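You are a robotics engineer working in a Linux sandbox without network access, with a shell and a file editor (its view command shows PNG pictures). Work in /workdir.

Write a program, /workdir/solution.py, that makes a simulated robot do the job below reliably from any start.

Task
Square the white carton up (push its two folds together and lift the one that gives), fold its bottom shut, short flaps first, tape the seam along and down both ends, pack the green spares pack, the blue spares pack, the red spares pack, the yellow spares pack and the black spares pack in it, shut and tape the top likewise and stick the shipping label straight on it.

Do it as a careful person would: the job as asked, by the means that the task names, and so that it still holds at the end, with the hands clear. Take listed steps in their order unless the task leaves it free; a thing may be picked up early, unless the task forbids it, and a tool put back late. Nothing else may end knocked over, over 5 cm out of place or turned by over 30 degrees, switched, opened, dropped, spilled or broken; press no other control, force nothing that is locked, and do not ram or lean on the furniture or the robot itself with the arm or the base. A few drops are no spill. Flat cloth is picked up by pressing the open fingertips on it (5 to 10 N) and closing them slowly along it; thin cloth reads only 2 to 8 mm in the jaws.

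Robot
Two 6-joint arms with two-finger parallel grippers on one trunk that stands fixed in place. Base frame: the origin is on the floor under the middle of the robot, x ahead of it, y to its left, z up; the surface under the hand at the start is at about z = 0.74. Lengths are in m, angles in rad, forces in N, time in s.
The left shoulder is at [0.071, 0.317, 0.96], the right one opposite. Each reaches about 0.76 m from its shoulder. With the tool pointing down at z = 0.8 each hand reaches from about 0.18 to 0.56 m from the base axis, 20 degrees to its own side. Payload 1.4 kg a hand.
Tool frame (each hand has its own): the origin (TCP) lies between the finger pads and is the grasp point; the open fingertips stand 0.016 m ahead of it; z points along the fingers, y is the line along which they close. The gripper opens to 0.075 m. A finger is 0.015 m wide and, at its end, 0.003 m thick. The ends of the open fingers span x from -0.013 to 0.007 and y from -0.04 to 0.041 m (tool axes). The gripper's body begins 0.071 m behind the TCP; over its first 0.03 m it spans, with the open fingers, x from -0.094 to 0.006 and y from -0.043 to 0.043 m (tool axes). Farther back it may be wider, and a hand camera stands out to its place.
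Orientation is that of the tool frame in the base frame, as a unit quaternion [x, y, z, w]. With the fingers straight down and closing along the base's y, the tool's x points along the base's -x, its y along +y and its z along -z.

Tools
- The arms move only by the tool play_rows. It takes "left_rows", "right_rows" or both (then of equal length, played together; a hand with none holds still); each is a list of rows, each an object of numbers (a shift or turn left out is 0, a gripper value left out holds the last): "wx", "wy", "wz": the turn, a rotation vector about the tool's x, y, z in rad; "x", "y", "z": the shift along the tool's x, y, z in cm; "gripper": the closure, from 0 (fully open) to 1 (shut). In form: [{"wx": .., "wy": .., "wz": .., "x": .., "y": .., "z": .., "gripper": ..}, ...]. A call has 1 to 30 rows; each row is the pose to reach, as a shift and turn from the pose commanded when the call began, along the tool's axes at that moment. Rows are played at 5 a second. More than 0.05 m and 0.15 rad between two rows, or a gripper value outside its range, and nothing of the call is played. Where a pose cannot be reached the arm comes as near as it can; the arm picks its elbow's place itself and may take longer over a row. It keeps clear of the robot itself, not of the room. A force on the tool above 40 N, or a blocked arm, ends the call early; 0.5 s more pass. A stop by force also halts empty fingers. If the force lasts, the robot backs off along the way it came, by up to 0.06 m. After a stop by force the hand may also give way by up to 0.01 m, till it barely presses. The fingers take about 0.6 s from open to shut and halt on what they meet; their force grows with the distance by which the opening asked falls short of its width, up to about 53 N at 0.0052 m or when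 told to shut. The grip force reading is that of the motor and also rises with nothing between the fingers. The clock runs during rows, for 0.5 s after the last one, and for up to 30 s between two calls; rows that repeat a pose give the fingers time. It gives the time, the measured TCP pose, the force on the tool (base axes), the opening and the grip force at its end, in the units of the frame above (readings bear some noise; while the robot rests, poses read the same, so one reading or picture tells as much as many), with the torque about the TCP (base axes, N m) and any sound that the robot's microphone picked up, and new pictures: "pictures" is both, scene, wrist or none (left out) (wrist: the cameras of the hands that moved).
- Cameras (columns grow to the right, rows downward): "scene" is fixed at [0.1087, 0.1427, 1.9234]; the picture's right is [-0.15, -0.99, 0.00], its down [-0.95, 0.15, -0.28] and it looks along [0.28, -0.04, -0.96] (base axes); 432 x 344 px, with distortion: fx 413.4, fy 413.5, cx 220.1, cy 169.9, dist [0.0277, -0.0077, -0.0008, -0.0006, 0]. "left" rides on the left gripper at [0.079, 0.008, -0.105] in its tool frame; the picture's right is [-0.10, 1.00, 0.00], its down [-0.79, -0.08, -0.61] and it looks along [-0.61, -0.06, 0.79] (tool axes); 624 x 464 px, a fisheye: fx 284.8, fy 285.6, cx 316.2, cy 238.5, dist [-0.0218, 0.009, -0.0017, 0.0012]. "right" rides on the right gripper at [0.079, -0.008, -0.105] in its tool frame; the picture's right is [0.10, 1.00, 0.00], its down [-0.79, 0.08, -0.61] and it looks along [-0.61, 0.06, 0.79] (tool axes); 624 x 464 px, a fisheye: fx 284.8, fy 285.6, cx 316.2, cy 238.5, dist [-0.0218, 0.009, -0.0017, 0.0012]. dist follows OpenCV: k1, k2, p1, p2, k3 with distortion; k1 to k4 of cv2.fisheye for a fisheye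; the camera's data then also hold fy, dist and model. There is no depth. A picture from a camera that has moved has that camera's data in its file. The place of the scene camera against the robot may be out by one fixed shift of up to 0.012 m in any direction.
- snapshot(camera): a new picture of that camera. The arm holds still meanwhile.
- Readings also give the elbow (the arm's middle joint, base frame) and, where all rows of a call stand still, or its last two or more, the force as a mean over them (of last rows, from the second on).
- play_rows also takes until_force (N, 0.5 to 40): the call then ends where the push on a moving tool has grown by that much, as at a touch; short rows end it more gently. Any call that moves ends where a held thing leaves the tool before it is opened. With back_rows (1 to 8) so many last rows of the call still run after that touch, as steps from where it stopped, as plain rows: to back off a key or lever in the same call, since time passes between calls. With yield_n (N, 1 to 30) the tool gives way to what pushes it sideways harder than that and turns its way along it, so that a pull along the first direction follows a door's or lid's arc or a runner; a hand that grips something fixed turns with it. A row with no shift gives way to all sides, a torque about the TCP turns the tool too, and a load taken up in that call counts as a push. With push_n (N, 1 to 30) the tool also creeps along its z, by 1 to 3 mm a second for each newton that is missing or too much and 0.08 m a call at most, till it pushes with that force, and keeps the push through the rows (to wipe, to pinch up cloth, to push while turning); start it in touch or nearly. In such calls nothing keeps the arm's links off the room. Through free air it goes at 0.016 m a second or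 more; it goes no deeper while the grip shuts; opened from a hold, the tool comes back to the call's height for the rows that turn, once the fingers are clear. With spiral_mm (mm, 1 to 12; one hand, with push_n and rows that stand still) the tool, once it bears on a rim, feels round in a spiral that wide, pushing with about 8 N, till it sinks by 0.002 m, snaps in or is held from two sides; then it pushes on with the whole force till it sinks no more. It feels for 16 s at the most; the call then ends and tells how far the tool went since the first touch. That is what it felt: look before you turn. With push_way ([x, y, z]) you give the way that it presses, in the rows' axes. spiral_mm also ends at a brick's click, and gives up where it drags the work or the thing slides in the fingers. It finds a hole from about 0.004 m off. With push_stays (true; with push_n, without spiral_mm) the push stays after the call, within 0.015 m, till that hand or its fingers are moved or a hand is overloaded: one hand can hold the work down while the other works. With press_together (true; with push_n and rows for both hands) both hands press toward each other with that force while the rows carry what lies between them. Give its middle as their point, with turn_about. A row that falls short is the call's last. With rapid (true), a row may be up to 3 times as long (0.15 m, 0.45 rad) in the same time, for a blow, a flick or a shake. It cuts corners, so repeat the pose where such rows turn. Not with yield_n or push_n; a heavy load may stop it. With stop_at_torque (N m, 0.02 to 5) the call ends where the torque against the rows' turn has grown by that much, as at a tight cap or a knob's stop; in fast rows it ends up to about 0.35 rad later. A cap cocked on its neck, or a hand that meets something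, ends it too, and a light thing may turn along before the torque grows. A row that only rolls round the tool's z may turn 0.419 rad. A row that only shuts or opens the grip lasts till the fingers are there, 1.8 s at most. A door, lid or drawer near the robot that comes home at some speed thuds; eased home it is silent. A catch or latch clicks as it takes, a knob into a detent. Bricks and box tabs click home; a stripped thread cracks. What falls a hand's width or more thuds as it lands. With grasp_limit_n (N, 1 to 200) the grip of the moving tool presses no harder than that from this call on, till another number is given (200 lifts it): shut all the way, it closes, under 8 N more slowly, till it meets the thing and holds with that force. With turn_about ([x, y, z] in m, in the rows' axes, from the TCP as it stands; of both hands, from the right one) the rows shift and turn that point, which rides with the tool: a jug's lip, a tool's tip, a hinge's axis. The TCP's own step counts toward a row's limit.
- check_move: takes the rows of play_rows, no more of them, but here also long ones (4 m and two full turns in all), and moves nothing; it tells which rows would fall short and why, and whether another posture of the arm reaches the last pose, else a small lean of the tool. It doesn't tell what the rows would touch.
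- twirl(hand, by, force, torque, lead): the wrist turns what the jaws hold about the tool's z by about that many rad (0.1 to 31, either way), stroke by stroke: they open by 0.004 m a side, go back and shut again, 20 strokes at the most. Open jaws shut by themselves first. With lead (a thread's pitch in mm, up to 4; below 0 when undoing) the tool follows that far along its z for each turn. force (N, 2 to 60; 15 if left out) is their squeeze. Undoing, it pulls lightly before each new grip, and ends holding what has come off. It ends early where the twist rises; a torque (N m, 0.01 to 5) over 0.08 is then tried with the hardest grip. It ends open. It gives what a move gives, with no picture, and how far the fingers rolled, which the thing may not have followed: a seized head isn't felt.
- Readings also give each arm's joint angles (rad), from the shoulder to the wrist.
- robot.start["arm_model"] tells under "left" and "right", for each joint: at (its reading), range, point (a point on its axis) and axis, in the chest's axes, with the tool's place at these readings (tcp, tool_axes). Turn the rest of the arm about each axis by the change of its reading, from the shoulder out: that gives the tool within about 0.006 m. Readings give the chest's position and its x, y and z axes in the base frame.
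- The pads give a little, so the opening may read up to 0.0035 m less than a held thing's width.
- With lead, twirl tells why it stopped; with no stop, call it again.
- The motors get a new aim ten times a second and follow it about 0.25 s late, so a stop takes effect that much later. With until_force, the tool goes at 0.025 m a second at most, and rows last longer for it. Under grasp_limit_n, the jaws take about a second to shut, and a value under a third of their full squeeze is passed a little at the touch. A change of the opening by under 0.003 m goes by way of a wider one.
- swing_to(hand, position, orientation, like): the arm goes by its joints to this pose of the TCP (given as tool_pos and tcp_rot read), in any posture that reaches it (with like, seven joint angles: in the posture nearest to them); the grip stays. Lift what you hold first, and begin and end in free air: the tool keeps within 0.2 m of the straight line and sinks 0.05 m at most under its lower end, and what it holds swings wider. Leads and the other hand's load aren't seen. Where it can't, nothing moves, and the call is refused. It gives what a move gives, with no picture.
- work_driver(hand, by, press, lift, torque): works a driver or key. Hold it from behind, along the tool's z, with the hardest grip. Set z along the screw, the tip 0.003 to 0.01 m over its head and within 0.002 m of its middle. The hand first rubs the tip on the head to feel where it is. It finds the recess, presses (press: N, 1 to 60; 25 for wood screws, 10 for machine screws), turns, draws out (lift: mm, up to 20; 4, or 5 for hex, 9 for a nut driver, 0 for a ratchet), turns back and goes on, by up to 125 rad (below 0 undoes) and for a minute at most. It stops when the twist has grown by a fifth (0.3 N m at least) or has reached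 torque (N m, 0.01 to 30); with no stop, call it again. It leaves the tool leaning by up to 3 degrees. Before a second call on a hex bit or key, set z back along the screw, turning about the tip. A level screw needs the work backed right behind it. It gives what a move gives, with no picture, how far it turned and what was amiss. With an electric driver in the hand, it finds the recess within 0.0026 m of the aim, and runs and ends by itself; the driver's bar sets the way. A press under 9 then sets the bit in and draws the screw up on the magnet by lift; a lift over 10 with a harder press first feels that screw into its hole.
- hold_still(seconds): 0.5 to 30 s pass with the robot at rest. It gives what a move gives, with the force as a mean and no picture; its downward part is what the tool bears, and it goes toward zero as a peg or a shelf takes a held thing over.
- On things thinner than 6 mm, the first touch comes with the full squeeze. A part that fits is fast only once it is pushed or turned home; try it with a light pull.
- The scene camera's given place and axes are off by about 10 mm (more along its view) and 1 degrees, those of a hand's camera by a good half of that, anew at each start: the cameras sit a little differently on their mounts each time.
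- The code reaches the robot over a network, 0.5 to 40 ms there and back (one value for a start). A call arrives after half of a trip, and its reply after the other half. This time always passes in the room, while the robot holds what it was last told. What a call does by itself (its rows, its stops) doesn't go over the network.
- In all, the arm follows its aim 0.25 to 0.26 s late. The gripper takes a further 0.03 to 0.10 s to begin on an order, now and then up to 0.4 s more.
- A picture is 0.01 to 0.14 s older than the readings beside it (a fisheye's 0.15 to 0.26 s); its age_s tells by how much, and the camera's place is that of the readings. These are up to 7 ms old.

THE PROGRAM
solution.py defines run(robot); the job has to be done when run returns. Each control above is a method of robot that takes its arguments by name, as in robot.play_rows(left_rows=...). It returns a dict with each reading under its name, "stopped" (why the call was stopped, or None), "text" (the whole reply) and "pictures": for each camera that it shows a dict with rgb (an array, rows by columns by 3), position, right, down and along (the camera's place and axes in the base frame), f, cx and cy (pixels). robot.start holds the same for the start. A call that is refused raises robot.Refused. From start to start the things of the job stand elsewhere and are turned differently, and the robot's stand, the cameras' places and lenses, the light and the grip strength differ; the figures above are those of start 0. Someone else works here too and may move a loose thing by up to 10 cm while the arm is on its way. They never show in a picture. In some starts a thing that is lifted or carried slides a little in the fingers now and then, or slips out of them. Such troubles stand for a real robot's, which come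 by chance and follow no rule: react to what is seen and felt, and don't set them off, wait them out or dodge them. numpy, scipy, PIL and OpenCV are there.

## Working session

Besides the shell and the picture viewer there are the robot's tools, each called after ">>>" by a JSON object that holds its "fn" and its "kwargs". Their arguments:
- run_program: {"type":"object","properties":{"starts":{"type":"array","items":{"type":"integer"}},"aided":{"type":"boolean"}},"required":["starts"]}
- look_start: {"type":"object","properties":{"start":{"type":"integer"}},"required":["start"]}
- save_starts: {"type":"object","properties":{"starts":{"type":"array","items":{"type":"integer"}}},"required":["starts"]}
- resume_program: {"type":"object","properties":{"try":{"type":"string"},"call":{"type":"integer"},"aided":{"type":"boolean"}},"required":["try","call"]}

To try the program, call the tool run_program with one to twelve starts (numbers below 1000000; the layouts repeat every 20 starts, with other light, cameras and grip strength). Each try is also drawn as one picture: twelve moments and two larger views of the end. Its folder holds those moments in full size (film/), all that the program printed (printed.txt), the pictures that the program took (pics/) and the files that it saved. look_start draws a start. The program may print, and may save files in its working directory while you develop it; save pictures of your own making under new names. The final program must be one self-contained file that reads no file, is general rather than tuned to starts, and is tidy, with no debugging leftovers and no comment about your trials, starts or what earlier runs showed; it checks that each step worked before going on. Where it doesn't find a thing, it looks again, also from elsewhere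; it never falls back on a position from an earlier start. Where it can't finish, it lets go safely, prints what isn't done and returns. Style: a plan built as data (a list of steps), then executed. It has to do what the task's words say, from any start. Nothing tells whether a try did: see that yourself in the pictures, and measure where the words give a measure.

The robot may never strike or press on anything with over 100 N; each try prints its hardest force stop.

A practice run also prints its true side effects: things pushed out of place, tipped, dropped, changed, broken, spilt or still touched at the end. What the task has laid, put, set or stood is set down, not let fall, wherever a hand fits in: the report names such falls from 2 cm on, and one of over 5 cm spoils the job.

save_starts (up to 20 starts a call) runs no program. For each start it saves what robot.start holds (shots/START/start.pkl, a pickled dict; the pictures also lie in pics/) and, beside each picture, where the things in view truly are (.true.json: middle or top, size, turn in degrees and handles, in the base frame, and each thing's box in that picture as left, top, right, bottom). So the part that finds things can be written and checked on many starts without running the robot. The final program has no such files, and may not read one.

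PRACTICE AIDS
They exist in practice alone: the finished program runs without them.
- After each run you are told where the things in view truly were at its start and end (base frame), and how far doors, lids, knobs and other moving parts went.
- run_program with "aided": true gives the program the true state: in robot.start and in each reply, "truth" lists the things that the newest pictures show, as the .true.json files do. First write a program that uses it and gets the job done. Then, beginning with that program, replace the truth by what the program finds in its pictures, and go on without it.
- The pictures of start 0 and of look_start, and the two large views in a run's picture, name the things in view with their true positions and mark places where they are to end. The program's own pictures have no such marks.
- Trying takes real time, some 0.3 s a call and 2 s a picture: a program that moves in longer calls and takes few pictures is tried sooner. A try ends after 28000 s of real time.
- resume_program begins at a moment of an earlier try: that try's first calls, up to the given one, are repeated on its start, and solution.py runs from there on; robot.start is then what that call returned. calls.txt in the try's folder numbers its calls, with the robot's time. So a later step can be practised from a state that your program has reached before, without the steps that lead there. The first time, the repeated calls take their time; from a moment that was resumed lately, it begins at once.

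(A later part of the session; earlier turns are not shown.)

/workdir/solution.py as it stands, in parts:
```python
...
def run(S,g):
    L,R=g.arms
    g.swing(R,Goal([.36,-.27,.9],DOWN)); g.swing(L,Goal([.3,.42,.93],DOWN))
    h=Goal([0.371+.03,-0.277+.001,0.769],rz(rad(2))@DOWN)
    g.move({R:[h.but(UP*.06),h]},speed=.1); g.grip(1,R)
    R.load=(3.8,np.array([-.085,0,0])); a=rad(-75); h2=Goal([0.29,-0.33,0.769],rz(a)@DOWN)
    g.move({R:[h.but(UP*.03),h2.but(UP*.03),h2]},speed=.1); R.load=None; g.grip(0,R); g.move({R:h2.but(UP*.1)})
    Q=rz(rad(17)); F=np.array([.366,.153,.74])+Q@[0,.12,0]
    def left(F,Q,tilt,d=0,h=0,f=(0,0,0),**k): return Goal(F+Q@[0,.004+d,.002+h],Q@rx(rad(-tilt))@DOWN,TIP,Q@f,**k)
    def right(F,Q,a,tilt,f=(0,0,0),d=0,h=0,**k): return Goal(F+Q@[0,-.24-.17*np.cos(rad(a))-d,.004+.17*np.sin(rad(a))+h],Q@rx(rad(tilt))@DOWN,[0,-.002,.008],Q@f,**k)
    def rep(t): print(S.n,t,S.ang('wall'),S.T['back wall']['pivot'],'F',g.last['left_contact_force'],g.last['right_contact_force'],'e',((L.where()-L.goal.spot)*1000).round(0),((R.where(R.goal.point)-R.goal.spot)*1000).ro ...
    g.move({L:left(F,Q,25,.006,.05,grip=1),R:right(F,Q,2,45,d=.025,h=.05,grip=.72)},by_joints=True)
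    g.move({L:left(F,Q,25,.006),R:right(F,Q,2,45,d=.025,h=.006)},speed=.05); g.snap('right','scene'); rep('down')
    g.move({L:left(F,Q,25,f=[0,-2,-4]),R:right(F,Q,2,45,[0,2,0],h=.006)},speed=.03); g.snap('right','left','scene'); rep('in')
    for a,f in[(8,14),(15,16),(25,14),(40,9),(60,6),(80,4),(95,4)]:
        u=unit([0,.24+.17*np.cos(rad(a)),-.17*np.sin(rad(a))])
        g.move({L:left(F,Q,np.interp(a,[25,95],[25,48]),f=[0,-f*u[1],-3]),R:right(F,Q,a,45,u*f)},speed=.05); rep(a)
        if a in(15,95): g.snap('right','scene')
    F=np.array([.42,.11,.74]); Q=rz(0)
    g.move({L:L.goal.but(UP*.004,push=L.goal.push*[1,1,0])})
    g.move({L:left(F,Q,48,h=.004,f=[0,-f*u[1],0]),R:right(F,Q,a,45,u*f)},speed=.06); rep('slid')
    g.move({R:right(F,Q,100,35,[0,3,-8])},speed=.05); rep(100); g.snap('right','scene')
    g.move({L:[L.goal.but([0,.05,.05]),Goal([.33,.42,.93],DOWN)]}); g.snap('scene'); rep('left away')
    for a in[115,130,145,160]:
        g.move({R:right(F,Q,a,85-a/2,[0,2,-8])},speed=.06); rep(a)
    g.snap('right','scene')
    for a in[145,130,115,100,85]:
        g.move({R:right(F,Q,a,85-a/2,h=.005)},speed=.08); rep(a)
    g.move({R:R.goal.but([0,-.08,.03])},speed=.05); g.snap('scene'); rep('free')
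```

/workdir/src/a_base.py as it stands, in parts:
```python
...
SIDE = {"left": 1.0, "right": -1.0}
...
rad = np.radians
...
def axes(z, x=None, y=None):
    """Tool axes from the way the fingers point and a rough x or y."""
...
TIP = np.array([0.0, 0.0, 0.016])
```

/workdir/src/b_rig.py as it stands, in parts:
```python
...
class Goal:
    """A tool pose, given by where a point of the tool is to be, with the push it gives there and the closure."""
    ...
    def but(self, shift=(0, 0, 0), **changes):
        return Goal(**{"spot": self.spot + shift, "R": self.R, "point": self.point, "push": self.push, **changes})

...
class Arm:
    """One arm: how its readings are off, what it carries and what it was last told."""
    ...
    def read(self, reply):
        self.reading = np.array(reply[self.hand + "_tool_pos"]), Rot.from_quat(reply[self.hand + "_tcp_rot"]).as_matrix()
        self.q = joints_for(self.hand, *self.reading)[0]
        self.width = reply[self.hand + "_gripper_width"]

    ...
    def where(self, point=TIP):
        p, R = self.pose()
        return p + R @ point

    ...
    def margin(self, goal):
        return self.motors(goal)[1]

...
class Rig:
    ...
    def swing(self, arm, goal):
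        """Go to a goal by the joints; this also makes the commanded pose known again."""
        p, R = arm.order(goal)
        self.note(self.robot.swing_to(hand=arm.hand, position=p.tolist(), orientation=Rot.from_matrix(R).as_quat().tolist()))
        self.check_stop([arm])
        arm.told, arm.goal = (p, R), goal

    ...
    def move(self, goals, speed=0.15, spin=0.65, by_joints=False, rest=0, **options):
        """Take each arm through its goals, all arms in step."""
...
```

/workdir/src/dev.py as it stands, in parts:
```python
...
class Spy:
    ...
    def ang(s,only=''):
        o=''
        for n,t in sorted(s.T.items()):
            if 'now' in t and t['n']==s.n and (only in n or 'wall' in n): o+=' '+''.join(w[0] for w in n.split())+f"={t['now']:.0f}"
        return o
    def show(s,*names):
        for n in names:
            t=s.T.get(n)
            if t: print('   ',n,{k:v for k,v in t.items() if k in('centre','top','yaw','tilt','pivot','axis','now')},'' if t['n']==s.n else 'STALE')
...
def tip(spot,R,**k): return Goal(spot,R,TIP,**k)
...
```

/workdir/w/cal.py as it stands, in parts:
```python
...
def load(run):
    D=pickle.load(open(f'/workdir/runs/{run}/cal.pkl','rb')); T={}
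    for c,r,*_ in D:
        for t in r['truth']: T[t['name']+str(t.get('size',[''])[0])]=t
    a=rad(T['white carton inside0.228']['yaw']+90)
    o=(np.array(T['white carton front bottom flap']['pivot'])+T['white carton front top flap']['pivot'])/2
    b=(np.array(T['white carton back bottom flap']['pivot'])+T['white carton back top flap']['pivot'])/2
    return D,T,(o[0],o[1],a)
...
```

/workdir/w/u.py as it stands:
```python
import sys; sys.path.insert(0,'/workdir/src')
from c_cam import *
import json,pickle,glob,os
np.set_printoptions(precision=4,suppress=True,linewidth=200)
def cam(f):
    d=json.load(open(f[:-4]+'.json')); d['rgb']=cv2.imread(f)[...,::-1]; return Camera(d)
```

>>> {"fn": "run_program", "kwargs": {"starts": [0], "aided": true}}

```text
start 0: the program ran to its end; ended at 42 s after 37 calls; force stops 1, the hardest at 52 N; side effects: ship carton back is still touched; picture: runs/022_start0/film.png
truly, at the start (base frame, m): white carton middle [0.366, 0.153, 0.742], turned -73.0 degrees; spares pack middle [0.649, 0.178, 0.76], turned 89.0 degrees; white carton inside top [0.323, 0.14, 0.828], turned -73.0 degrees; spares pack middle [0.455, 0.547, 0.756], turned 20.0 degrees; spares pack middle [0.442, 0.365, 0.753], turned -110.0 degrees; spares pack middle [0.551, 0.447, 0.755], turned -124.0 degrees; spares pack middle [0.594, 0.312, 0.752], turned -43.0 degrees; shipping label middle [0.622, -0.415, 0.815], turned -126.0 degrees; white carton back bottom flap middle [0.324, -0.037, 0.752], turned to 0.0 degrees (shut 90.0, open 0.0); white carton back wall middle [0.414, -0.01, 0.752], turned to 178.0 degrees (shut 90.0, open 0.0); white carton front bottom flap middle [0.276, 0.126, 0.742], turned to 0.0 degrees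 (shut 90.0, open 0.0); white carton left bottom flap middle [0.269, 0.161, 0.749], turned to 0.0 degrees (shut 90.0, open 0.0); white carton back top flap middle [0.504, 0.017, 0.752], turned to 0.0 degrees (shut 90.0, open 0.0); white carton left wall middle [0.356, 0.187, 0.749], turned to 2.0 degrees (shut 90.0, open 0.0); white carton front top flap middle [0.456, 0.18, 0.742], turned to 0.0 degrees (shut 90.0, open 0.0); red tape gun middle [0.463, -0.256, 0.769], turned 2.0 degrees
truly, at the end (base frame, m): white carton middle [0.421, 0.012, 0.742], turned -89.0 degrees; spares pack middle [0.649, 0.178, 0.76], turned 89.0 degrees; white carton inside top [0.376, 0.011, 0.828], turned -89.0 degrees; spares pack middle [0.455, 0.547, 0.756], turned 20.0 degrees; spares pack middle [0.442, 0.365, 0.753], turned -110.0 degrees; spares pack middle [0.551, 0.447, 0.755], turned -124.0 degrees; spares pack middle [0.594, 0.312, 0.752], turned -43.0 degrees; shipping label middle [0.622, -0.415, 0.815], turned -126.0 degrees; white carton right wall middle [0.422, -0.049, 0.805], turned to 135.0 degrees (shut 90.0, open 0.0); white carton back wall middle [0.42, 0.132, 0.865], turned to 45.0 degrees (shut 90.0, open 0.0); white carton right top flap middle [0.512, -0.048, 0.805], turned to -0.0 degrees (shut 90.0, open 0.0); white carton right bottom flap middle [0.332, -0.05, 0.805], turned to -0.0 degrees (shut 90.0, open 0.0); white carton back top flap middle [0.513, 0.133, 0.865], turned to 0.0 degrees (shut 90.0, open 0.0); white carton back bottom flap middle [0.326, 0.131, 0.865], turned to 0.0 degrees (shut 90.0, open 0.0); white carton front bottom flap middle [0.327, 0.011, 0.742], turned to 0.1 degrees (shut 90.0, open 0.0); white carton left wall middle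 [0.419, 0.193, 0.802], turned to 135.0 degrees (shut 90.0, open 0.0)
truly, parts that move: white carton back bottom flap turns from 90 (shut) to 0 (open) degrees: 0 at the start, 0 to 0 on the way, 0 at the end; white carton back wall turns from 90 (shut) to 0 (open) degrees: 178 at the start, 45 to 178 on the way, 45 at the end; white carton front bottom flap turns from 90 (shut) to 0 (open) degrees: 0 at the start, 0 to 0.1 on the way, 0.1 at the end; white carton left bottom flap turns from 90 (shut) to 0 (open) degrees: 0 at the start, 0 to 0 on the way, 0 at the end; white carton back top flap turns from 90 (shut) to 0 (open) degrees: 0 at the start, 0 to 0 on the way, 0 at the end; white carton left wall turns from 90 (shut) to 0 (open) degrees: 2 at the start, 2 to 135.1 on the way, 135 at the end; white carton front top flap turns from 90 (shut) to 0 (open) degrees: 0 at the start, 0 to 0 on the way, 0 at the end; white carton left top flap turns from 90 (shut) to 0 (open) degrees: 0 at the start, 0 to 0 on the way, 0 at the end
11 down  bw=178 lw=2 rw=2 [0.448, -0.125, 0.75] F [0.4, 0.3, 0.8] [-1.1, -0.2, 1.5] e [-1. -0.  2.] [-1. -0.  1.]
15 in  bw=178 lw=2 rw=2 [0.448, -0.122, 0.749] F [0.7, 2.5, 1.6] [5.1, -0.4, -1.0] e [-2.  1. -2.] [-4.  2.  0.]
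16 8  bw=178 lw=2 rw=2 [0.449, -0.121, 0.76] F [-4.9, 10.0, 1.8] [3.1, -9.8, -2.6] e [-0. -5. -1.] [-4.  5.  1.]
17 15  bw=178 lw=2 rw=2 [0.45, -0.12, 0.779] F [-5.2, 14.4, -0.6] [4.7, -13.9, -1.5] e [ 2. -6. -0.] [-3.  5.  1.]
20 25  bw=178 lw=2 rw=2 [0.452, -0.115, 0.802] F [-4.4, 14.7, 2.1] [5.4, -16.0, 0.7] e [ 1. -5. -1.] [ 1. -0. -4.]
21 40  bw=164 lw=16 rw=16 [0.449, -0.102, 0.834] F [-4.8, 6.6, 4.8] [3.3, -10.5, -0.7] e [ 0.  1. -2.] [  5. -10. -10.]
22 60  bw=123 lw=57 rw=57 [0.427, -0.042, 0.886] F [-4.5, 3.5, 3.7] [4.6, -6.5, 6.0] e [-0.  2. -2.] [-1.  1.  4.]
23 80  bw=99 lw=81 rw=81 [0.409, 0.019, 0.911] F [-1.4, 4.4, 5.7] [3.3, -2.5, 7.5] e [-1.  2. -2.] [-3.  5.  9.]
24 95  bw=86 lw=94 rw=94 [0.398, 0.057, 0.913] F [-3.1, 4.2, 7.0] [-5.0, -3.6, 1.4] e [-1.  2. -1.] [-1.  1.  0.]
28 slid  bw=81 lw=99 rw=99 [0.42, -0.108, 0.912] F [-3.8, 1.3, 1.0] [2.8, 0.0, 1.0] e [ 0. -4.  3.] [-2.  2. -1.]
29 100  bw=74 lw=106 rw=106 [0.42, -0.089, 0.909] F [-3.7, 1.3, 1.1] [-4.2, -1.2, 4.6] e [ 0. -4.  3.] [ 0.  4. -2.]
33 left away  bw=77 lw=103 rw=103 [0.42, -0.09, 0.909] F [1.3, 0.9, -0.6] [-2.9, 0.3, 3.8] e [  0.  -1. -17.] [ 0.  3. -3.]
34 115  bw=62 lw=118 rw=118 [0.42, -0.047, 0.893] F [0.7, 0.7, -1.1] [-4.8, 0.0, 3.7] e [ -1.   2. -16.] [-0.  3. -3.]
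35 130  bw=46 lw=134 rw=134 [0.42, -0.01, 0.866] F [1.0, -0.1, -1.1] [-4.9, -0.3, 1.2] e [ -1.   2. -16.] [-1.  3. -4.]
36 145  bw=45 lw=135 rw=135 [0.421, 0.012, 0.863] F [0.8, 1.0, -0.4] [1.0, -11.5, 31.2] e [ -1.   2. -16.] [-5. -1. 17.]
['run:57', 'run:28', 'move:134', 'w:54', 'play:156', 'check_stop:110'] Trouble('the move was stopped: stopped in row 3 (right hand): the force on the tool passed its limit at 52 N (the readings are from after the stop); the commanded pose is now the measured one')
real 36
```

```bash
cd /workdir; python3 - <<'E'
s=open('solution.py').read()
a=s.index("    g.swing(R"); b=s.index("    def left"); c=s.index("    g.move({L:left(F,Q,25,.006,.05")
s=s[:a]+s[b:c]+'''    F=np.array([.42,.132,.74]); Q=rz(0); g.snap('scene')
    def release():
        for a in[120,110,100,90,80,70,60]:
            g.move({R:Goal(F+[0,-.244-.15*np.cos(rad(a)),.15*np.sin(rad(a))],rx(rad(45))@DOWN,[0,.012,.016])},speed=.06); print(a,S.T['right wall']['now'],end=' | ')
        S.hold_still(seconds=3); rep('free')
    def over(wait):
        g.move({R:[right(F,Q,a,45) for a in(60,70,80,90)]},speed=.06); rep('V')
        g.move({R:[right(F,Q,a,85-a/2,[0,2,-8]) for a in(100,115,129)]},speed=.06); rep('over')
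        if wait: S.hold_still(seconds=wait)
    release(); over(0); release(); over(30); release()
'''
open('solution.py','w').write(s)
E
```

```text
(no output)
```

>>> {"fn": "resume_program", "kwargs": {"try": "022_start0", "call": 35, "aided": true}}

```text
start 0: the program ran to its end; ended at 116 s after 30 calls; force stops 0; side effects: ship carton right is still touched; ship carton back is still touched; picture: runs/023_start0/film.png
truly, at the start (base frame, m): white carton middle [0.366, 0.153, 0.742], turned -73.0 degrees; spares pack middle [0.649, 0.178, 0.76], turned 89.0 degrees; white carton inside top [0.323, 0.14, 0.828], turned -73.0 degrees; spares pack middle [0.455, 0.547, 0.756], turned 20.0 degrees; spares pack middle [0.442, 0.365, 0.753], turned -110.0 degrees; spares pack middle [0.551, 0.447, 0.755], turned -124.0 degrees; spares pack middle [0.594, 0.312, 0.752], turned -43.0 degrees; shipping label middle [0.622, -0.415, 0.815], turned -126.0 degrees; white carton back bottom flap middle [0.324, -0.037, 0.752], turned to 0.0 degrees (shut 90.0, open 0.0); white carton back wall middle [0.414, -0.01, 0.752], turned to 178.0 degrees (shut 90.0, open 0.0); white carton front bottom flap middle [0.276, 0.126, 0.742], turned to 0.0 degrees (shut 90.0, open 0.0); white carton left bottom flap middle [0.269, 0.161, 0.749], turned to 0.0 degrees (shut 90.0, open 0.0); white carton back top flap middle [0.504, 0.017, 0.752], turned to 0.0 degrees (shut 90.0, open 0.0); white carton left wall middle [0.356, 0.187, 0.749], turned to 2.0 degrees (shut 90.0, open 0.0); white carton front top flap middle [0.456, 0.18, 0.742], turned to 0.0 degrees (shut 90.0, open 0.0); red tape gun middle [0.463, -0.256, 0.769], turned 2.0 degrees
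truly, at the end (base frame, m): white carton middle [0.423, -0.03, 0.742], turned -87.0 degrees; spares pack middle [0.649, 0.178, 0.76], turned 89.0 degrees; white carton inside top [0.378, -0.033, 0.828], turned -87.0 degrees; spares pack middle [0.455, 0.547, 0.756], turned 20.0 degrees; spares pack middle [0.442, 0.365, 0.753], turned -110.0 degrees; spares pack middle [0.551, 0.447, 0.755], turned -124.0 degrees; spares pack middle [0.594, 0.312, 0.752], turned -43.0 degrees; shipping label middle [0.622, -0.415, 0.815], turned -126.0 degrees; white carton right wall middle [0.429, -0.159, 0.828], turned to 85.6 degrees (shut 90.0, open 0.0); white carton right bottom flap middle [0.339, -0.163, 0.828], turned to 0.0 degrees (shut 90.0, open 0.0); white carton right top flap middle [0.518, -0.154, 0.828], turned to 0.0 degrees (shut 90.0, open 0.0); white carton back wall middle [0.423, -0.043, 0.915], turned to 94.4 degrees (shut 90.0, open 0.0); white carton back bottom flap middle [0.329, -0.048, 0.915], turned to 0.0 degrees (shut 90.0, open 0.0); white carton back top flap middle [0.517, -0.039, 0.915], turned to 0.0 degrees (shut 90.0, open 0.0); white carton front bottom flap middle [0.329, -0.035, 0.742], turned to 0.0 degrees (shut 90.0, open 0.0); white carton front top flap middle [0.516, -0.026, 0.742], turned to 0.0 degrees (shut 90.0, open 0.0)
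truly, parts that move: white carton back bottom flap turns from 90 (shut) to 0 (open) degrees: 0 at the start, 0 to 0 on the way, 0 at the end; white carton back wall turns from 90 (shut) to 0 (open) degrees: 178 at the start, 45 to 178 on the way, 94.4 at the end; white carton front bottom flap turns from 90 (shut) to 0 (open) degrees: 0 at the start, 0 to 0.1 on the way, 0 at the end; white carton left bottom flap turns from 90 (shut) to 0 (open) degrees: 0 at the start, 0 to 0 on the way, 0 at the end; white carton back top flap turns from 90 (shut) to 0 (open) degrees: 0 at the start, 0 to 0 on the way, 0 at the end; white carton left wall turns from 90 (shut) to 0 (open) degrees: 2 at the start, 2 to 135 on the way, 93.2 at the end; white carton front top flap turns from 90 (shut) to 0 (open) degrees: 0 at the start, 0 to 0 on the way, 0 at the end; white carton left top flap turns from 90 (shut) to 0 (open) degrees: 0 at the start, 0 to 0 on the way, 0 at the end
120 133.9 | 110 125.8 | 100 117.3 | 90 109.4 | 80 101.9 | 70 94.7 | 60 88.2 | 44 free  bw=92 lw=88 rw=88 [0.421, -0.161, 0.913] F [0.8, -0.4, -0.3] [-1.3, 0.4, 17.0] e [ -1.   2. -16.] [-1. 22. 37.]
45 V  bw=79 lw=101 rw=101 [0.423, -0.104, 0.91] F [0.1, 0.3, -0.3] [-0.1, -0.8, -2.0] e [ -1.   2. -16.] [-2. -2. -1.]
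46 over  bw=45 lw=135 rw=135 [0.426, -0.001, 0.864] F [0.6, -0.1, 0.3] [-4.2, -3.8, 3.5] e [ -1.   2. -15.] [ 0. -3. -7.]
120 132.9 | 110 125.0 | 100 116.5 | 90 108.4 | 80 100.6 | 70 93.6 | 60 86.4 | 54 free  bw=94 rw=86 [0.425, -0.162, 0.913] F [1.1, 0.5, -0.2] [-2.8, -0.2, 15.9] e [ -1.   2. -15.] [-2. 21. 37.]
55 V  bw=78 lw=102 rw=102 [0.425, -0.104, 0.909] F [1.1, -0.3, -1.2] [1.9, -0.5, -1.6] e [ -1.   2. -15.] [-1. -2. -2.]
56 over  bw=45 lw=135 rw=135 [0.428, -0.002, 0.864] F [0.3, -0.2, -0.9] [-4.7, -3.6, 1.6] e [ -1.   2. -15.] [ 2. -3. -6.]
120 133.0 | 110 124.9 | 100 116.3 | 90 108.3 | 80 100.4 | 70 93.2 | 60 85.7 | 65 free  bw=94 rw=86 [0.429, -0.163, 0.913] F [0.4, 0.6, -0.5] [-2.1, -0.5, 16.8] e [ -1.   2. -15.] [-3. 19. 37.]
real 52
```

```bash
cd /workdir; python3 - <<'E'
s=open('solution.py').read()
a=s.index("    def release")
s=s[:a]+'''    g.move({R:right(F,Q,132,30,h=.05,d=.03)},speed=.06); rep('up')
    for a in[115,100,85,70,55]:
        g.move({R:right(F,Q,a,45,h=.03,d=.03)},speed=.08); rep(a)
    g.move({R:Goal([.33,-.3,.95],DOWN)}); g.snap('scene'); rep('away'); S.hold_still(seconds=10); rep('later')
'''
open('solution.py','w').write(s)
E
```

```text
(no output)
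```

>>> {"fn": "resume_program", "kwargs": {"try": "022_start0", "call": 35, "aided": true}}

```text
start 0: the program ran to its end; ended at 59 s after 10 calls; force stops 0; side effects: none; picture: runs/024_start0/film.png
truly, at the start (base frame, m): white carton middle [0.366, 0.153, 0.742], turned -73.0 degrees; spares pack middle [0.649, 0.178, 0.76], turned 89.0 degrees; white carton inside top [0.323, 0.14, 0.828], turned -73.0 degrees; spares pack middle [0.455, 0.547, 0.756], turned 20.0 degrees; spares pack middle [0.442, 0.365, 0.753], turned -110.0 degrees; spares pack middle [0.551, 0.447, 0.755], turned -124.0 degrees; spares pack middle [0.594, 0.312, 0.752], turned -43.0 degrees; shipping label middle [0.622, -0.415, 0.815], turned -126.0 degrees; white carton back bottom flap middle [0.324, -0.037, 0.752], turned to 0.0 degrees (shut 90.0, open 0.0); white carton back wall middle [0.414, -0.01, 0.752], turned to 178.0 degrees (shut 90.0, open 0.0); white carton front bottom flap middle [0.276, 0.126, 0.742], turned to 0.0 degrees (shut 90.0, open 0.0); white carton left bottom flap middle [0.269, 0.161, 0.749], turned to 0.0 degrees (shut 90.0, open 0.0); white carton back top flap middle [0.504, 0.017, 0.752], turned to 0.0 degrees (shut 90.0, open 0.0); white carton left wall middle [0.356, 0.187, 0.749], turned to 2.0 degrees (shut 90.0, open 0.0); white carton front top flap middle [0.456, 0.18, 0.742], turned to 0.0 degrees (shut 90.0, open 0.0); red tape gun middle [0.463, -0.256, 0.769], turned 2.0 degrees
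truly, at the end (base frame, m): white carton middle [0.423, -0.002, 0.742], turned -89.0 degrees; spares pack middle [0.649, 0.178, 0.76], turned 89.0 degrees; spares pack middle [0.455, 0.547, 0.756], turned 20.0 degrees; spares pack middle [0.442, 0.365, 0.753], turned -110.0 degrees; spares pack middle [0.551, 0.447, 0.755], turned -124.0 degrees; spares pack middle [0.594, 0.312, 0.752], turned -43.0 degrees; shipping label middle [0.622, -0.415, 0.815], turned -126.0 degrees; white carton right bottom flap middle [0.337, -0.157, 0.822], turned to -0.0 degrees (shut 90.0, open 0.0); red tape gun middle [0.322, -0.383, 0.769], turned -74.0 degrees; white carton right wall middle [0.427, -0.155, 0.822], turned to 68.2 degrees (shut 90.0, open 0.0); white carton back bottom flap middle [0.331, -0.067, 0.903], turned to 0.0 degrees (shut 90.0, open 0.0); white carton back wall middle [0.425, -0.065, 0.903], turned to 111.8 degrees (shut 90.0, open 0.0); white carton right top flap middle [0.517, -0.153, 0.822], turned to -0.0 degrees (shut 90.0, open 0.0); white carton back top flap middle [0.519, -0.062, 0.903], turned to 0.0 degrees (shut 90.0, open 0.0); white carton left bottom flap middle [0.331, 0.086, 0.823], turned to 0.0 degrees (shut 90.0, open 0.0); white carton front bottom flap middle [0.33, -0.004, 0.742], turned to 0.1 degrees (shut 90.0, open 0.0)
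truly, parts that move: white carton back bottom flap turns from 90 (shut) to 0 (open) degrees: 0 at the start, 0 to 0 on the way, 0 at the end; white carton back wall turns from 90 (shut) to 0 (open) degrees: 178 at the start, 46.2 to 178 on the way, 111.8 at the end; white carton front bottom flap turns from 90 (shut) to 0 (open) degrees: 0 at the start, 0 to 0.1 on the way, 0.1 at the end; white carton left bottom flap turns from 90 (shut) to 0 (open) degrees: 0 at the start, 0 to 0 on the way, 0 at the end; white carton back top flap turns from 90 (shut) to 0 (open) degrees: 0 at the start, 0 to 0 on the way, 0 at the end; white carton left wall turns from 90 (shut) to 0 (open) degrees: 2 at the start, 2 to 110.1 on the way, 68.2 at the end; white carton front top flap turns from 90 (shut) to 0 (open) degrees: 0 at the start, 0 to 0 on the way, 0 at the end; white carton right wall turns from 90 (shut) to 0 (open) degrees: 133.7 at the start, 68.2 to 133.8 on the way, 68.2 at the end
37 up  bw=70 lw=110 rw=110 [0.425, -0.063, 0.903] F [0.7, 1.4, -1.3] [2.6, 1.4, 0.0] e [ -1.   2. -16.] [ 4. -1. -1.]
38 115  bw=85 lw=95 rw=95 [0.426, -0.106, 0.913] F [0.2, -0.2, 0.0] [4.6, 1.0, 0.2] e [ -1.   2. -16.] [2. 1. 1.]
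39 100  bw=109 lw=71 rw=71 [0.428, -0.177, 0.904] F [0.9, 0.0, -1.0] [3.0, 0.5, -0.5] e [ -1.   2. -16.] [2. 0. 1.]
40 85  bw=112 lw=68 rw=68 [0.428, -0.185, 0.901] F [1.2, 1.0, -0.3] [-4.1, 0.0, -1.0] e [ -1.   2. -16.] [ 2. -1.  0.]
41 70  bw=112 rw=68 [0.428, -0.185, 0.901] F [0.6, 0.1, 0.2] [-4.4, 1.7, -0.7] e [ -1.   2. -16.] [ 0. -0.  0.]
42 55  bw=112 rw=68 [0.428, -0.185, 0.901] F [0.5, 0.1, -0.7] [-4.5, 2.1, -0.4] e [ -1.   2. -16.] [ 1. -0. -0.]
44 away  bw=112 rw=68 [0.428, -0.185, 0.901] F [0.8, -0.4, -0.3] [3.2, 0.1, 1.0] e [ -1.   2. -16.] [ 0.  2. -1.]
45 later  bw=112 rw=68 [0.428, -0.185, 0.901] F [0.8, -0.4, -0.3] [3.2, 0.1, 1.0] e [ -1.   2. -16.] [ 0.  2. -1.]
real 12
```

```bash
cd /workdir; python3 - <<'E'
s=open('solution.py').read()
a=s.index("    g.move({R:right(F,Q,132")
s=s[:a]+'''    def state():
        g.snap('scene'); T=S.T['back wall']; a=180-T['now']; Q=rz(np.arctan2(-T['axis'][1],-T['axis'][0]))
        F=np.r_[T['pivot'][:2],.74]+Q@[0,.24+.17*np.cos(rad(a)),0]; return F,Q,a
    def release():
        F,Q,a=state()
        for a in[130,115,105,95,85,75,65]:
            g.move({R:right(F,Q,a,min(45,95-a/2),h=.02,d=.015)},speed=.05); print(a,S.T['right wall']['now'],end=' | ')
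        g.move({R:R.goal.but([0,-.04,.02])}); rep('free')
    def over():
        F,Q,a=state()
        g.move({L:[left(F,Q,48,.03,.06),left(F,Q,48,.003)],R:[right(F,Q,a,45,d=.02,h=.02)]})
        g.move({R:[right(F,Q,b,45) for b in np.linspace(a,95,4)]+[right(F,Q,100,35,[0,2,-8])]},speed=.06)
        g.move({L:[L.goal.but([0,.05,.05]),L.goal.but([0,.2,.12])]})
        g.move({R:[right(F,Q,a,85-a/2,[0,2,-8]) for a in(115,129)]},speed=.06); rep('over')
    S.hold_still(seconds=15); release()
    over(); release()
    over(); S.hold_still(seconds=30); release()
    over(); S.hold_still(seconds=30); S.hold_still(seconds=30); release()
    g.move({R:Goal([.33,-.3,.95],DOWN)}); g.snap('scene'); S.hold_still(seconds=20); rep('later')
'''
open('solution.py','w').write(s)
E
```

```text
(no output)
```

>>> {"fn": "resume_program", "kwargs": {"try": "022_start0", "call": 35, "aided": true}}

```text
start 0: the program ran to its end; ended at 236 s after 59 calls; force stops 0; side effects: none; picture: runs/025_start0/film.png
truly, at the start (base frame, m): white carton middle [0.366, 0.153, 0.742], turned -73.0 degrees; spares pack middle [0.649, 0.178, 0.76], turned 89.0 degrees; white carton inside top [0.323, 0.14, 0.828], turned -73.0 degrees; spares pack middle [0.455, 0.547, 0.756], turned 20.0 degrees; spares pack middle [0.442, 0.365, 0.753], turned -110.0 degrees; spares pack middle [0.551, 0.447, 0.755], turned -124.0 degrees; spares pack middle [0.594, 0.312, 0.752], turned -43.0 degrees; shipping label middle [0.622, -0.415, 0.815], turned -126.0 degrees; white carton back bottom flap middle [0.324, -0.037, 0.752], turned to 0.0 degrees (shut 90.0, open 0.0); white carton back wall middle [0.414, -0.01, 0.752], turned to 178.0 degrees (shut 90.0, open 0.0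); white carton front bottom flap middle [0.276, 0.126, 0.742], turned to 0.0 degrees (shut 90.0, open 0.0); white carton left bottom flap middle [0.269, 0.161, 0.749], turned to 0.0 degrees (shut 90.0, open 0.0); white carton back top flap middle [0.504, 0.017, 0.752], turned to 0.0 degrees (shut 90.0, open 0.0); white carton left wall middle [0.356, 0.187, 0.749], turned to 2.0 degrees (shut 90.0, open 0.0); white carton front top flap middle [0.456, 0.18, 0.742], turned to 0.0 degrees (shut 90.0, open 0.0); red tape gun middle [0.463, -0.256, 0.769], turned 2.0 degrees
truly, at the end (base frame, m): white carton middle [0.426, -0.019, 0.742], turned -88.0 degrees; spares pack middle [0.649, 0.178, 0.76], turned 89.0 degrees; spares pack middle [0.455, 0.547, 0.756], turned 20.0 degrees; spares pack middle [0.442, 0.365, 0.753], turned -110.0 degrees; spares pack middle [0.551, 0.447, 0.755], turned -124.0 degrees; spares pack middle [0.594, 0.312, 0.752], turned -43.0 degrees; shipping label middle [0.622, -0.415, 0.815], turned -126.0 degrees; white carton right bottom flap middle [0.34, -0.138, 0.828], turned to 0.0 degrees (shut 90.0, open 0.0); red tape gun middle [0.322, -0.383, 0.769], turned -74.0 degrees; white carton left wall middle [0.422, 0.108, 0.828], turned to 93.5 degrees (shut 90.0, open 0.0); white carton right wall middle [0.43, -0.136, 0.829], turned to 93.5 degrees (shut 90.0, open 0.0); white carton left top flap middle [0.512, 0.111, 0.828], turned to -0.0 degrees (shut 90.0, open 0.0); white carton left bottom flap middle [0.333, 0.105, 0.828], turned to -0.0 degrees (shut 90.0, open 0.0); white carton right top flap middle [0.52, -0.133, 0.828], turned to 0.0 degrees (shut 90.0, open 0.0); white carton back bottom flap middle [0.332, -0.011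, 0.915], turned to 0.0 degrees (shut 90.0, open 0.0); white carton back wall middle [0.426, -0.008, 0.915], turned to 86.5 degrees (shut 90.0, open 0.0)
truly, parts that move: white carton back bottom flap turns from 90 (shut) to 0 (open) degrees: 0 at the start, 0 to 0 on the way, 0 at the end; white carton back wall turns from 90 (shut) to 0 (open) degrees: 178 at the start, 45.3 to 178 on the way, 86.5 at the end; white carton front bottom flap turns from 90 (shut) to 0 (open) degrees: 0 at the start, 0 to 0 on the way, 0 at the end; white carton left bottom flap turns from 90 (shut) to 0 (open) degrees: 0 at the start, 0 to 0 on the way, -0 at the end; white carton back top flap turns from 90 (shut) to 0 (open) degrees: 0 at the start, 0 to 0 on the way, 0 at the end; white carton left wall turns from 90 (shut) to 0 (open) degrees: 2 at the start, 2 to 134.7 on the way, 93.5 at the end; white carton front top flap turns from 90 (shut) to 0 (open) degrees: 0 at the start, 0 to 0 on the way, 0 at the end; white carton right wall turns from 90 (shut) to 0 (open) degrees: 133.7 at the start, 92.3 to 134.7 on the way, 93.5 at the end
130 124.0 | 115 109.7 | 105 99.6 | 95 93.1 | 85 92.3 | 75 92.3 | 65 92.3 | 46 free  bw=88 rw=92 [0.422, -0.123, 0.913] F [0.5, -0.7, -0.6] [-4.4, 1.3, 0.1] e [ -1.   2. -15.] [ 4. -1. -2.]
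51 over  bw=46 lw=134 rw=134 [0.423, -0.014, 0.865] F [-4.7, -2.6, 0.5] [-5.1, -1.6, 1.1] e [-1.  2.  1.] [ 1.  2. -6.]
130 124.5 | 115 110.0 | 105 100.0 | 95 93.2 | 85 92.4 | 75 92.4 | 65 92.4 | 60 free  bw=88 lw=92 rw=92 [0.424, -0.126, 0.913] F [-2.7, -1.1, 0.5] [-4.4, 1.0, -0.3] e [-1.  2.  1.] [ 4.  0. -2.]
65 over  bw=46 lw=134 rw=134 [0.424, -0.016, 0.867] F [-4.4, -2.4, 0.8] [-5.3, -1.9, 1.7] e [-2.  1.  1.] [-0.  4. -5.]
130 124.4 | 115 110.2 | 105 99.9 | 95 93.2 | 85 92.4 | 75 92.4 | 65 92.4 | 75 free  bw=88 lw=92 rw=92 [0.428, -0.128, 0.913] F [-1.3, -1.6, 0.7] [-5.1, 1.8, -0.1] e [-2.  1. -0.] [ 4. -1. -1.]
80 over  bw=46 lw=134 rw=134 [0.426, -0.019, 0.866] F [-1.8, -1.5, 1.1] [-3.8, -0.9, 2.4] e [0. 1. 0.] [ 0.  2. -5.]
130 124.0 | 115 109.8 | 105 99.6 | 95 94.2 | 85 93.5 | 75 93.5 | 65 93.5 | 91 free  bw=86 lw=94 rw=94 [0.43, -0.128, 0.913] F [0.1, 0.0, 0.1] [-4.7, 1.7, -0.1] e [-1.  0. -0.] [ 4. -2. -1.]
94 later  bw=86 lw=94 rw=94 [0.43, -0.128, 0.913] F [-0.1, 0.2, 0.4] [3.2, -0.7, 1.3] e [-1.  1. -0.] [-2.  4.  1.]
real 141
```

```bash
cd /workdir/w; cat > t.py <<'E'
from u import *
from b_rig import *
np.set_printoptions(precision=2)
s=pickle.load(open('../shots/0/start.pkl','rb')); A=[Arm(h,s) for h in SIDE]
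def clamp(a,c,psi,lam,cam=1):
    s=a.side; d=np.array([np.sin(psi),0,np.cos(psi)]); n=np.array([0,-s,0])
    return Goal(np.array(c)-n*.124,axes(d*np.cos(lam)+n*np.sin(lam),cam*(n*np.cos(lam)-d*np.sin(lam))),TIP)
for lam,cam in[(45,1),(60,1),(60,-1)]:
  for x in[.36,.42,.48]:
    o=f'{lam} {cam} x={x}'
    for y in[0,.1]:
      for z in[.8,.85,.9,.93]:
        ok=[p for p in range(20,260,5) if min(a.margin(clamp(a,[x,y,z],rad(p),rad(lam),cam)) for a in A)>.09]
        o+=f'  {ok[0]}-{ok[-1]}' if ok else '  none'
      o+=' |'
    print(o)
print([(j['range']) for j in s['arm_model']['left']['joints']] if 'joints' in s['arm_model']['left'] else s['arm_model']['left'].keys())
E
python3 t.py
```

```text
45 1 x=0.36  130-230  120-225  110-215  105-210 |  130-140  120-140  110-140  105-140 |
45 1 x=0.42  120-220  115-215  105-210  100-205 |  120-210  115-155  105-155  100-155 |
45 1 x=0.48  110-205  105-205  100-200  95-195 |  110-200  105-195  100-185  95-185 |
60 1 x=0.36  125-235  115-230  110-225  105-220 |  135-140  125-140  115-140  105-140 |
60 1 x=0.42  115-225  110-220  100-215  95-210 |  120-150  110-150  105-150  95-150 |
60 1 x=0.48  105-215  100-210  95-205  90-200 |  105-160  100-160  95-160  90-160 |
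60 -1 x=0.36  130-230  125-225  120-215  120-210 |  180-210  180-205  180-195  180-185 |
60 -1 x=0.42  125-220  115-215  110-205  105-205 |  125-200  115-195  110-190  100-180 |
60 -1 x=0.48  115-205  110-205  105-200  100-195 |  115-195  110-190  100-180  95-175 |
dict_keys(['at', 'range', 'point', 'axis', 'slides', 'tcp', 'tool_axes'])
```

```bash
cd /workdir; cp solution.py w/exp_square.py; cat > solution.py <<'E'
import sys; sys.path.insert(0,'/workdir/src')
from dev import *
def inward(a,psi,lam,cam=1):
    psi,lam=rad(psi),rad(lam); d=np.array([np.sin(psi),0,np.cos(psi)]); n=np.array([0,-a.side,0])
    return axes(d*np.cos(lam)+n*np.sin(lam),cam*(n*np.cos(lam)-d*np.sin(lam)))
@session
def run(S,g):
    L,R=g.arms; Y=np.array([0,1.,0])
    g.snap('scene'); c=np.array(S.T['right wall']['centre'])+Y*.122; print(c)
    def rep(t): print(S.n,t,S.ang('bottom'),'F',g.last['left_contact_force'],g.last['right_contact_force'],'e',*[((a.where(a.goal.point)-a.goal.spot)*1000).round(0) for a in g.arms])
    def clamp(a,c,al,d=0,f=0,**k): return tip(c+Y*a.side*(.125+d),inward(a,117+al,55),push=-Y*a.side*f,**k)
    g.move({a:clamp(a,c+UP*.08,0,.06,grip=.2) for a in g.arms},by_joints=True)
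    g.move({a:[clamp(a,c,0,.03)] for a in g.arms})
    g.move({a:[clamp(a,c,0),clamp(a,c,0,0,7)] for a in g.arms},speed=.04); g.snap('scene'); rep('clamp')
    at=lambda al,h:np.array([.44,0,.74+h+.089*np.cos(rad(al))+.1355*np.sin(rad(al))])
    g.move({a:[clamp(a,at(al,.015),al,0,7) for al in range(0,91,15)] for a in g.arms},speed=.1,spin=.45); g.snap('scene'); rep('turned'); S.show('right wall','left wall','back wall','white carton')
    g.move({a:[clamp(a,at(90,0),90,0,7),clamp(a,at(90,0),90,.03)] for a in g.arms},speed=.04); g.snap('scene'); rep('set'); S.show('right wall','left wall','back wall','white carton','inside')
    c=at(90,0)
    def flap(a,al,f=0,d=0,**k):
        u=-Y*a.side*np.sin(rad(al))+UP*np.cos(rad(al)); n=Y*a.side*np.cos(rad(al))+UP*np.sin(rad(al))
        return tip(c+Y*a.side*.122+UP*.047+u*.06+n*(.004+d),inward(a,np.interp(al,[0,70],[150,175]),np.interp(al,[0,120],[52,32]),-1),push=-n*f,**k)
    g.move({a:clamp(a,c+UP*.07,60,.12,grip=1) for a in g.arms})
    g.move({a:flap(a,0,d=.1) for a in g.arms},by_joints=True); g.move({a:flap(a,0,d=.015) for a in g.arms}); g.snap('scene','left','right'); rep('ready')
    for al in [15,30,45,60,75,90,105,120,132]:
        g.move({a:flap(a,al,2) for a in g.arms},speed=.05); rep(al)
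    g.snap('scene','left'); S.hold_still(seconds=15)
    for al in [115,100,85,70,55,40]:
        g.move({a:flap(a,al) for a in g.arms},speed=.04); rep(al)
    g.snap('scene','left')
E
```

```text
(no output)
```

>>> {"fn": "resume_program", "kwargs": {"try": "025_start0", "call": 46, "aided": true}}

```text
start 0: the program ran to its end; ended at 118 s after 36 calls; force stops 0; side effects: none; picture: runs/026_start0/film.png
truly, at the start (base frame, m): white carton middle [0.366, 0.153, 0.742], turned -73.0 degrees; spares pack middle [0.649, 0.178, 0.76], turned 89.0 degrees; white carton inside top [0.323, 0.14, 0.828], turned -73.0 degrees; spares pack middle [0.455, 0.547, 0.756], turned 20.0 degrees; spares pack middle [0.442, 0.365, 0.753], turned -110.0 degrees; spares pack middle [0.551, 0.447, 0.755], turned -124.0 degrees; spares pack middle [0.594, 0.312, 0.752], turned -43.0 degrees; shipping label middle [0.622, -0.415, 0.815], turned -126.0 degrees; white carton back bottom flap middle [0.324, -0.037, 0.752], turned to 0.0 degrees (shut 90.0, open 0.0); white carton back wall middle [0.414, -0.01, 0.752], turned to 178.0 degrees (shut 90.0, open 0.0); white carton front bottom flap middle [0.276, 0.126, 0.742], turned to 0.0 degrees (shut 90.0, open 0.0); white carton left bottom flap middle [0.269, 0.161, 0.749], turned to 0.0 degrees (shut 90.0, open 0.0); white carton back top flap middle [0.504, 0.017, 0.752], turned to 0.0 degrees (shut 90.0, open 0.0); white carton left wall middle [0.356, 0.187, 0.749], turned to 2.0 degrees (shut 90.0, open 0.0); white carton front top flap middle [0.456, 0.18, 0.742], turned to 0.0 degrees (shut 90.0, open 0.0); red tape gun middle [0.463, -0.256, 0.769], turned 2.0 degrees
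truly, at the end (base frame, m): white carton middle [0.354, 0.001, 0.876], turned -90.0 degrees; spares pack middle [0.649, 0.178, 0.76], turned 89.0 degrees; white carton inside top [0.441, 0.001, 0.921], turned -90.0 degrees; spares pack middle [0.455, 0.547, 0.756], turned 20.0 degrees; spares pack middle [0.442, 0.365, 0.753], turned -110.0 degrees; spares pack middle [0.551, 0.447, 0.755], turned -124.0 degrees; spares pack middle [0.594, 0.312, 0.752], turned -43.0 degrees; shipping label middle [0.622, -0.415, 0.815], turned -126.0 degrees; white carton right bottom flap middle [0.44, -0.078, 0.93], turned to 80.8 degrees (shut 90.0, open 0.0); white carton left bottom flap middle [0.441, 0.08, 0.928], turned to 83.0 degrees (shut 90.0, open 0.0); white carton left wall middle [0.441, 0.123, 0.876], turned to 90.0 degrees (shut 90.0, open 0.0); white carton right wall middle [0.44, -0.121, 0.876], turned to 90.0 degrees (shut 90.0, open 0.0); white carton front bottom flap middle [0.354, 0.001, 0.97], turned to 0.1 degrees (shut 90.0, open 0.0); white carton back bottom flap middle [0.528, 0.001, 0.97], turned to 0.0 degrees (shut 90.0, open 0.0); white carton back wall middle [0.528, 0.001, 0.876], turned to 90.0 degrees (shut 90.0, open 0.0); white carton left top flap middle [0.441, 0.123, 0.787], turned to -0.0 degrees (shut 90.0, open 0.0)
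truly, parts that move: white carton back bottom flap turns from 90 (shut) to 0 (open) degrees: 0 at the start, 0 to 0 on the way, 0 at the end; white carton back wall turns from 90 (shut) to 0 (open) degrees: 178 at the start, 45.8 to 178 on the way, 90 at the end; white carton front bottom flap turns from 90 (shut) to 0 (open) degrees: 0 at the start, 0 to 0.1 on the way, 0.1 at the end; white carton left bottom flap turns from 90 (shut) to 0 (open) degrees: 0 at the start, 0 to 136.7 on the way, 83 at the end; white carton back top flap turns from 90 (shut) to 0 (open) degrees: 0 at the start, 0 to 0 on the way, 0 at the end; white carton left wall turns from 90 (shut) to 0 (open) degrees: 2 at the start, 2 to 124 on the way, 90 at the end; white carton front top flap turns from 90 (shut) to 0 (open) degrees: 0 at the start, 0 to 0 on the way, 0 at the end; white carton right wall turns from 90 (shut) to 0 (open) degrees: 133.7 at the start, 89.7 to 134.2 on the way, 90 at the end
lt': 88} 
55 set  bbf=0 bw=90 lbf=-0 lw=90 rbf=0 rw=90 F [-4.0, -0.3, 0.4] [-3.7, 1.5, 1.4] e [ 1. -0.  2.] [ 2. -0. -0.]
    right wall {'centre': [0.436, -0.12, 0.876], 'axis': [0.0, 0.0, 1.0], 'pivot': [0.351, -0.118, 0.876], 'now': 90.4} 
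    left wall {'centre': [0.439, 0.124, 0.876], 'axis': [0.0, 0.0, 1.0], 'pivot': [0.524, 0.122, 0.876], 'now': 90.4} 
    back wall {'centre': [0.525, 0.002, 0.876], 'axis': [0.0, 0.0, 1.0], 'pivot': [0.521, -0.118, 0.876], 'now': 89.6} 
    white carton {'centre': [0.351, 0.002, 0.876], 'yaw': -91.0, 'tilt': 90} 
    inside {'top': [0.438, 0.001, 0.921], 'yaw': -91.0} 
62 ready  bbf=0 bw=90 fbf=0 lbf=-0 lw=90 rbf=0 rw=90 F [3.9, 0.0, 1.1] [3.2, -0.1, 1.0] e [-4. -4. -1.] [-5. -0. -1.]
63 15  bbf=0 bw=90 fbf=0 lbf=13 lw=90 rbf=14 rw=90 F [-4.2, 2.7, 0.8] [-3.6, -4.5, 1.0] e [1. 0. 0.] [ 1. -0. -0.]
64 30  bbf=0 bw=90 fbf=0 lbf=26 lw=90 rbf=26 rw=90 F [-3.1, 4.7, -0.4] [-3.1, -4.5, 1.0] e [2. 1. 1.] [ 2. -2.  0.]
65 45  bbf=0 bw=90 fbf=0 lbf=40 lw=90 rbf=40 rw=90 F [-3.0, 4.1, 1.5] [-2.4, -4.4, 1.1] e [2. 1. 1.] [ 2. -2.  1.]
66 60  bbf=0 bw=90 fbf=0 lbf=55 lw=90 rbf=55 rw=90 F [-3.2, 3.1, 1.8] [-3.5, -4.2, 3.0] e [4. 1. 1.] [ 4. -2.  1.]
67 75  bbf=0 bw=90 fbf=0 lbf=73 lw=90 rbf=73 rw=90 F [-2.8, 3.9, 2.5] [-2.9, -3.2, 2.4] e [3. 0. 1.] [ 3. -1. -0.]
68 90  bbf=0 bw=90 fbf=0 lbf=93 lw=90 rbf=89 rw=90 F [-0.4, 1.1, 5.2] [-1.9, -2.5, 4.9] e [ 0.  1. -1.] [ 1. -1. -0.]
69 105  bbf=0 bw=90 fbf=0 lbf=107 lw=90 rbf=104 rw=90 F [0.8, -0.7, 4.8] [-0.7, 0.5, 5.0] e [ 1. -3.  0.] [-0.  1.  1.]
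70 120  bbf=0 bw=90 fbf=0 lbf=120 lw=90 rbf=119 rw=90 F [0.0, -0.9, 4.0] [0.1, 0.3, 4.3] e [ 0. -4.  1.] [-2.  1.  1.]
71 132  bbf=0 bw=90 fbf=0 lbf=136 lw=90 rbf=132 rw=90 F [2.1, -4.2, 2.1] [-0.7, 2.7, 3.6] e [-0. -2. -2.] [-0.  1.  1.]
75 115  bbf=0 bw=90 fbf=0 lbf=118 lw=90 rbf=115 rw=90 F [0.8, -0.5, -0.7] [0.8, 0.8, -0.2] e [ 3. -4.  0.] [2. 3. 2.]
76 100  bbf=0 bw=90 fbf=0 lbf=103 lw=90 rbf=101 rw=90 F [1.7, -1.6, -0.1] [0.6, 0.3, -1.6] e [ 2. -2.  1.] [2. 1. 1.]
77 85  bbf=0 bw=90 fbf=0 lbf=88 lw=90 rbf=86 rw=90 F [-1.4, -0.4, -2.4] [0.0, -0.2, -2.4] e [ 2. -2.  0.] [1. 1. 1.]
78 70  bbf=0 bw=90 fbf=0 lbf=83 lw=90 rbf=81 rw=90 F [-0.1, -0.6, -2.1] [0.3, 0.1, -1.3] e [ 2. -0.  1.] [ 2. -1. -1.]
79 55  bbf=0 bw=90 fbf=0 lbf=83 lw=90 rbf=81 rw=90 F [3.6, -0.7, 1.2] [4.0, 1.9, 0.2] e [-2.  1. -1.] [-2. -1. -3.]
80 40  bbf=0 bw=90 fbf=0 lbf=83 lw=90 rbf=81 rw=90 F [4.3, -1.6, 1.1] [4.3, 1.3, 1.1] e [-1.  2. -1.] [-3. -1. -3.]
real 44
```

```bash
cd /workdir; cp solution.py w/exp_turn.py; cat > solution.py <<'E'
import sys; sys.path.insert(0,'/workdir/src')
from dev import *
def lean(a,psi,lam):
    psi,lam=rad(psi),rad(lam); d=np.array([np.sin(psi),0,np.cos(psi)]); n=np.array([0,-a.side,0])
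    return axes(d*np.cos(lam)+n*np.sin(lam),[np.cos(psi),0,-np.sin(psi)])
@session
def run(S,g):
    L,R=g.arms; X,Y,_=np.eye(3); c=np.array([.441,.001,.876])
    def rep(t): print(S.n,t,S.ang('bottom'),'F',g.last['left_contact_force'],g.last['right_contact_force'],'e',*[((a.where(a.goal.point)-a.goal.spot)*1000).round(0) for a in g.arms],S.T['inside']['top'],S.T['inside']['yaw'])
    def flap(a,al,f=0,d=0,**k):
        u=-X*a.side*np.sin(rad(al))+UP*np.cos(rad(al)); n=X*a.side*np.cos(rad(al))+UP*np.sin(rad(al))
        if a is L: d+=np.interp(al,[0,30],[.016,0])
        return tip(c+X*a.side*.087+Y*a.side*.015+UP*.0505+u*.06+n*(.005+d),lean(a,np.interp(al,[0,70],[150 if a is L else 130,160]),42),push=-n*f,**k)
    g.move({a:a.goal.but(Y*a.side*.09+UP*.03) for a in g.arms})
    g.move({a:flap(a,0,d=.02).but(Y*a.side*.2+UP*.02) for a in g.arms},by_joints=True); g.move({a:flap(a,0,d=.02) for a in g.arms}); g.snap('scene','left','right'); rep('ready')
    for al in [0,15,30,45,60,75,90]:
        g.move({a:flap(a,al,3*(al>0)) for a in g.arms},speed=.05); rep(al)
    g.move({a:flap(a,93,8) for a in g.arms},speed=.05); rep(al)
    g.snap('scene','left')
    for wait in [0,15,30]:
        if wait:
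            g.move({a:[flap(a,al,3) for al in (60,75,90)]+[flap(a,93,8)] for a in g.arms},speed=.05);S.hold_still(seconds=wait); rep('held')
        g.move({a:[flap(a,al) for al in (90,75,60,45,30)] for a in g.arms},speed=.03); rep('free')
    g.snap('scene','left')
E
```

```text
(no output)
```

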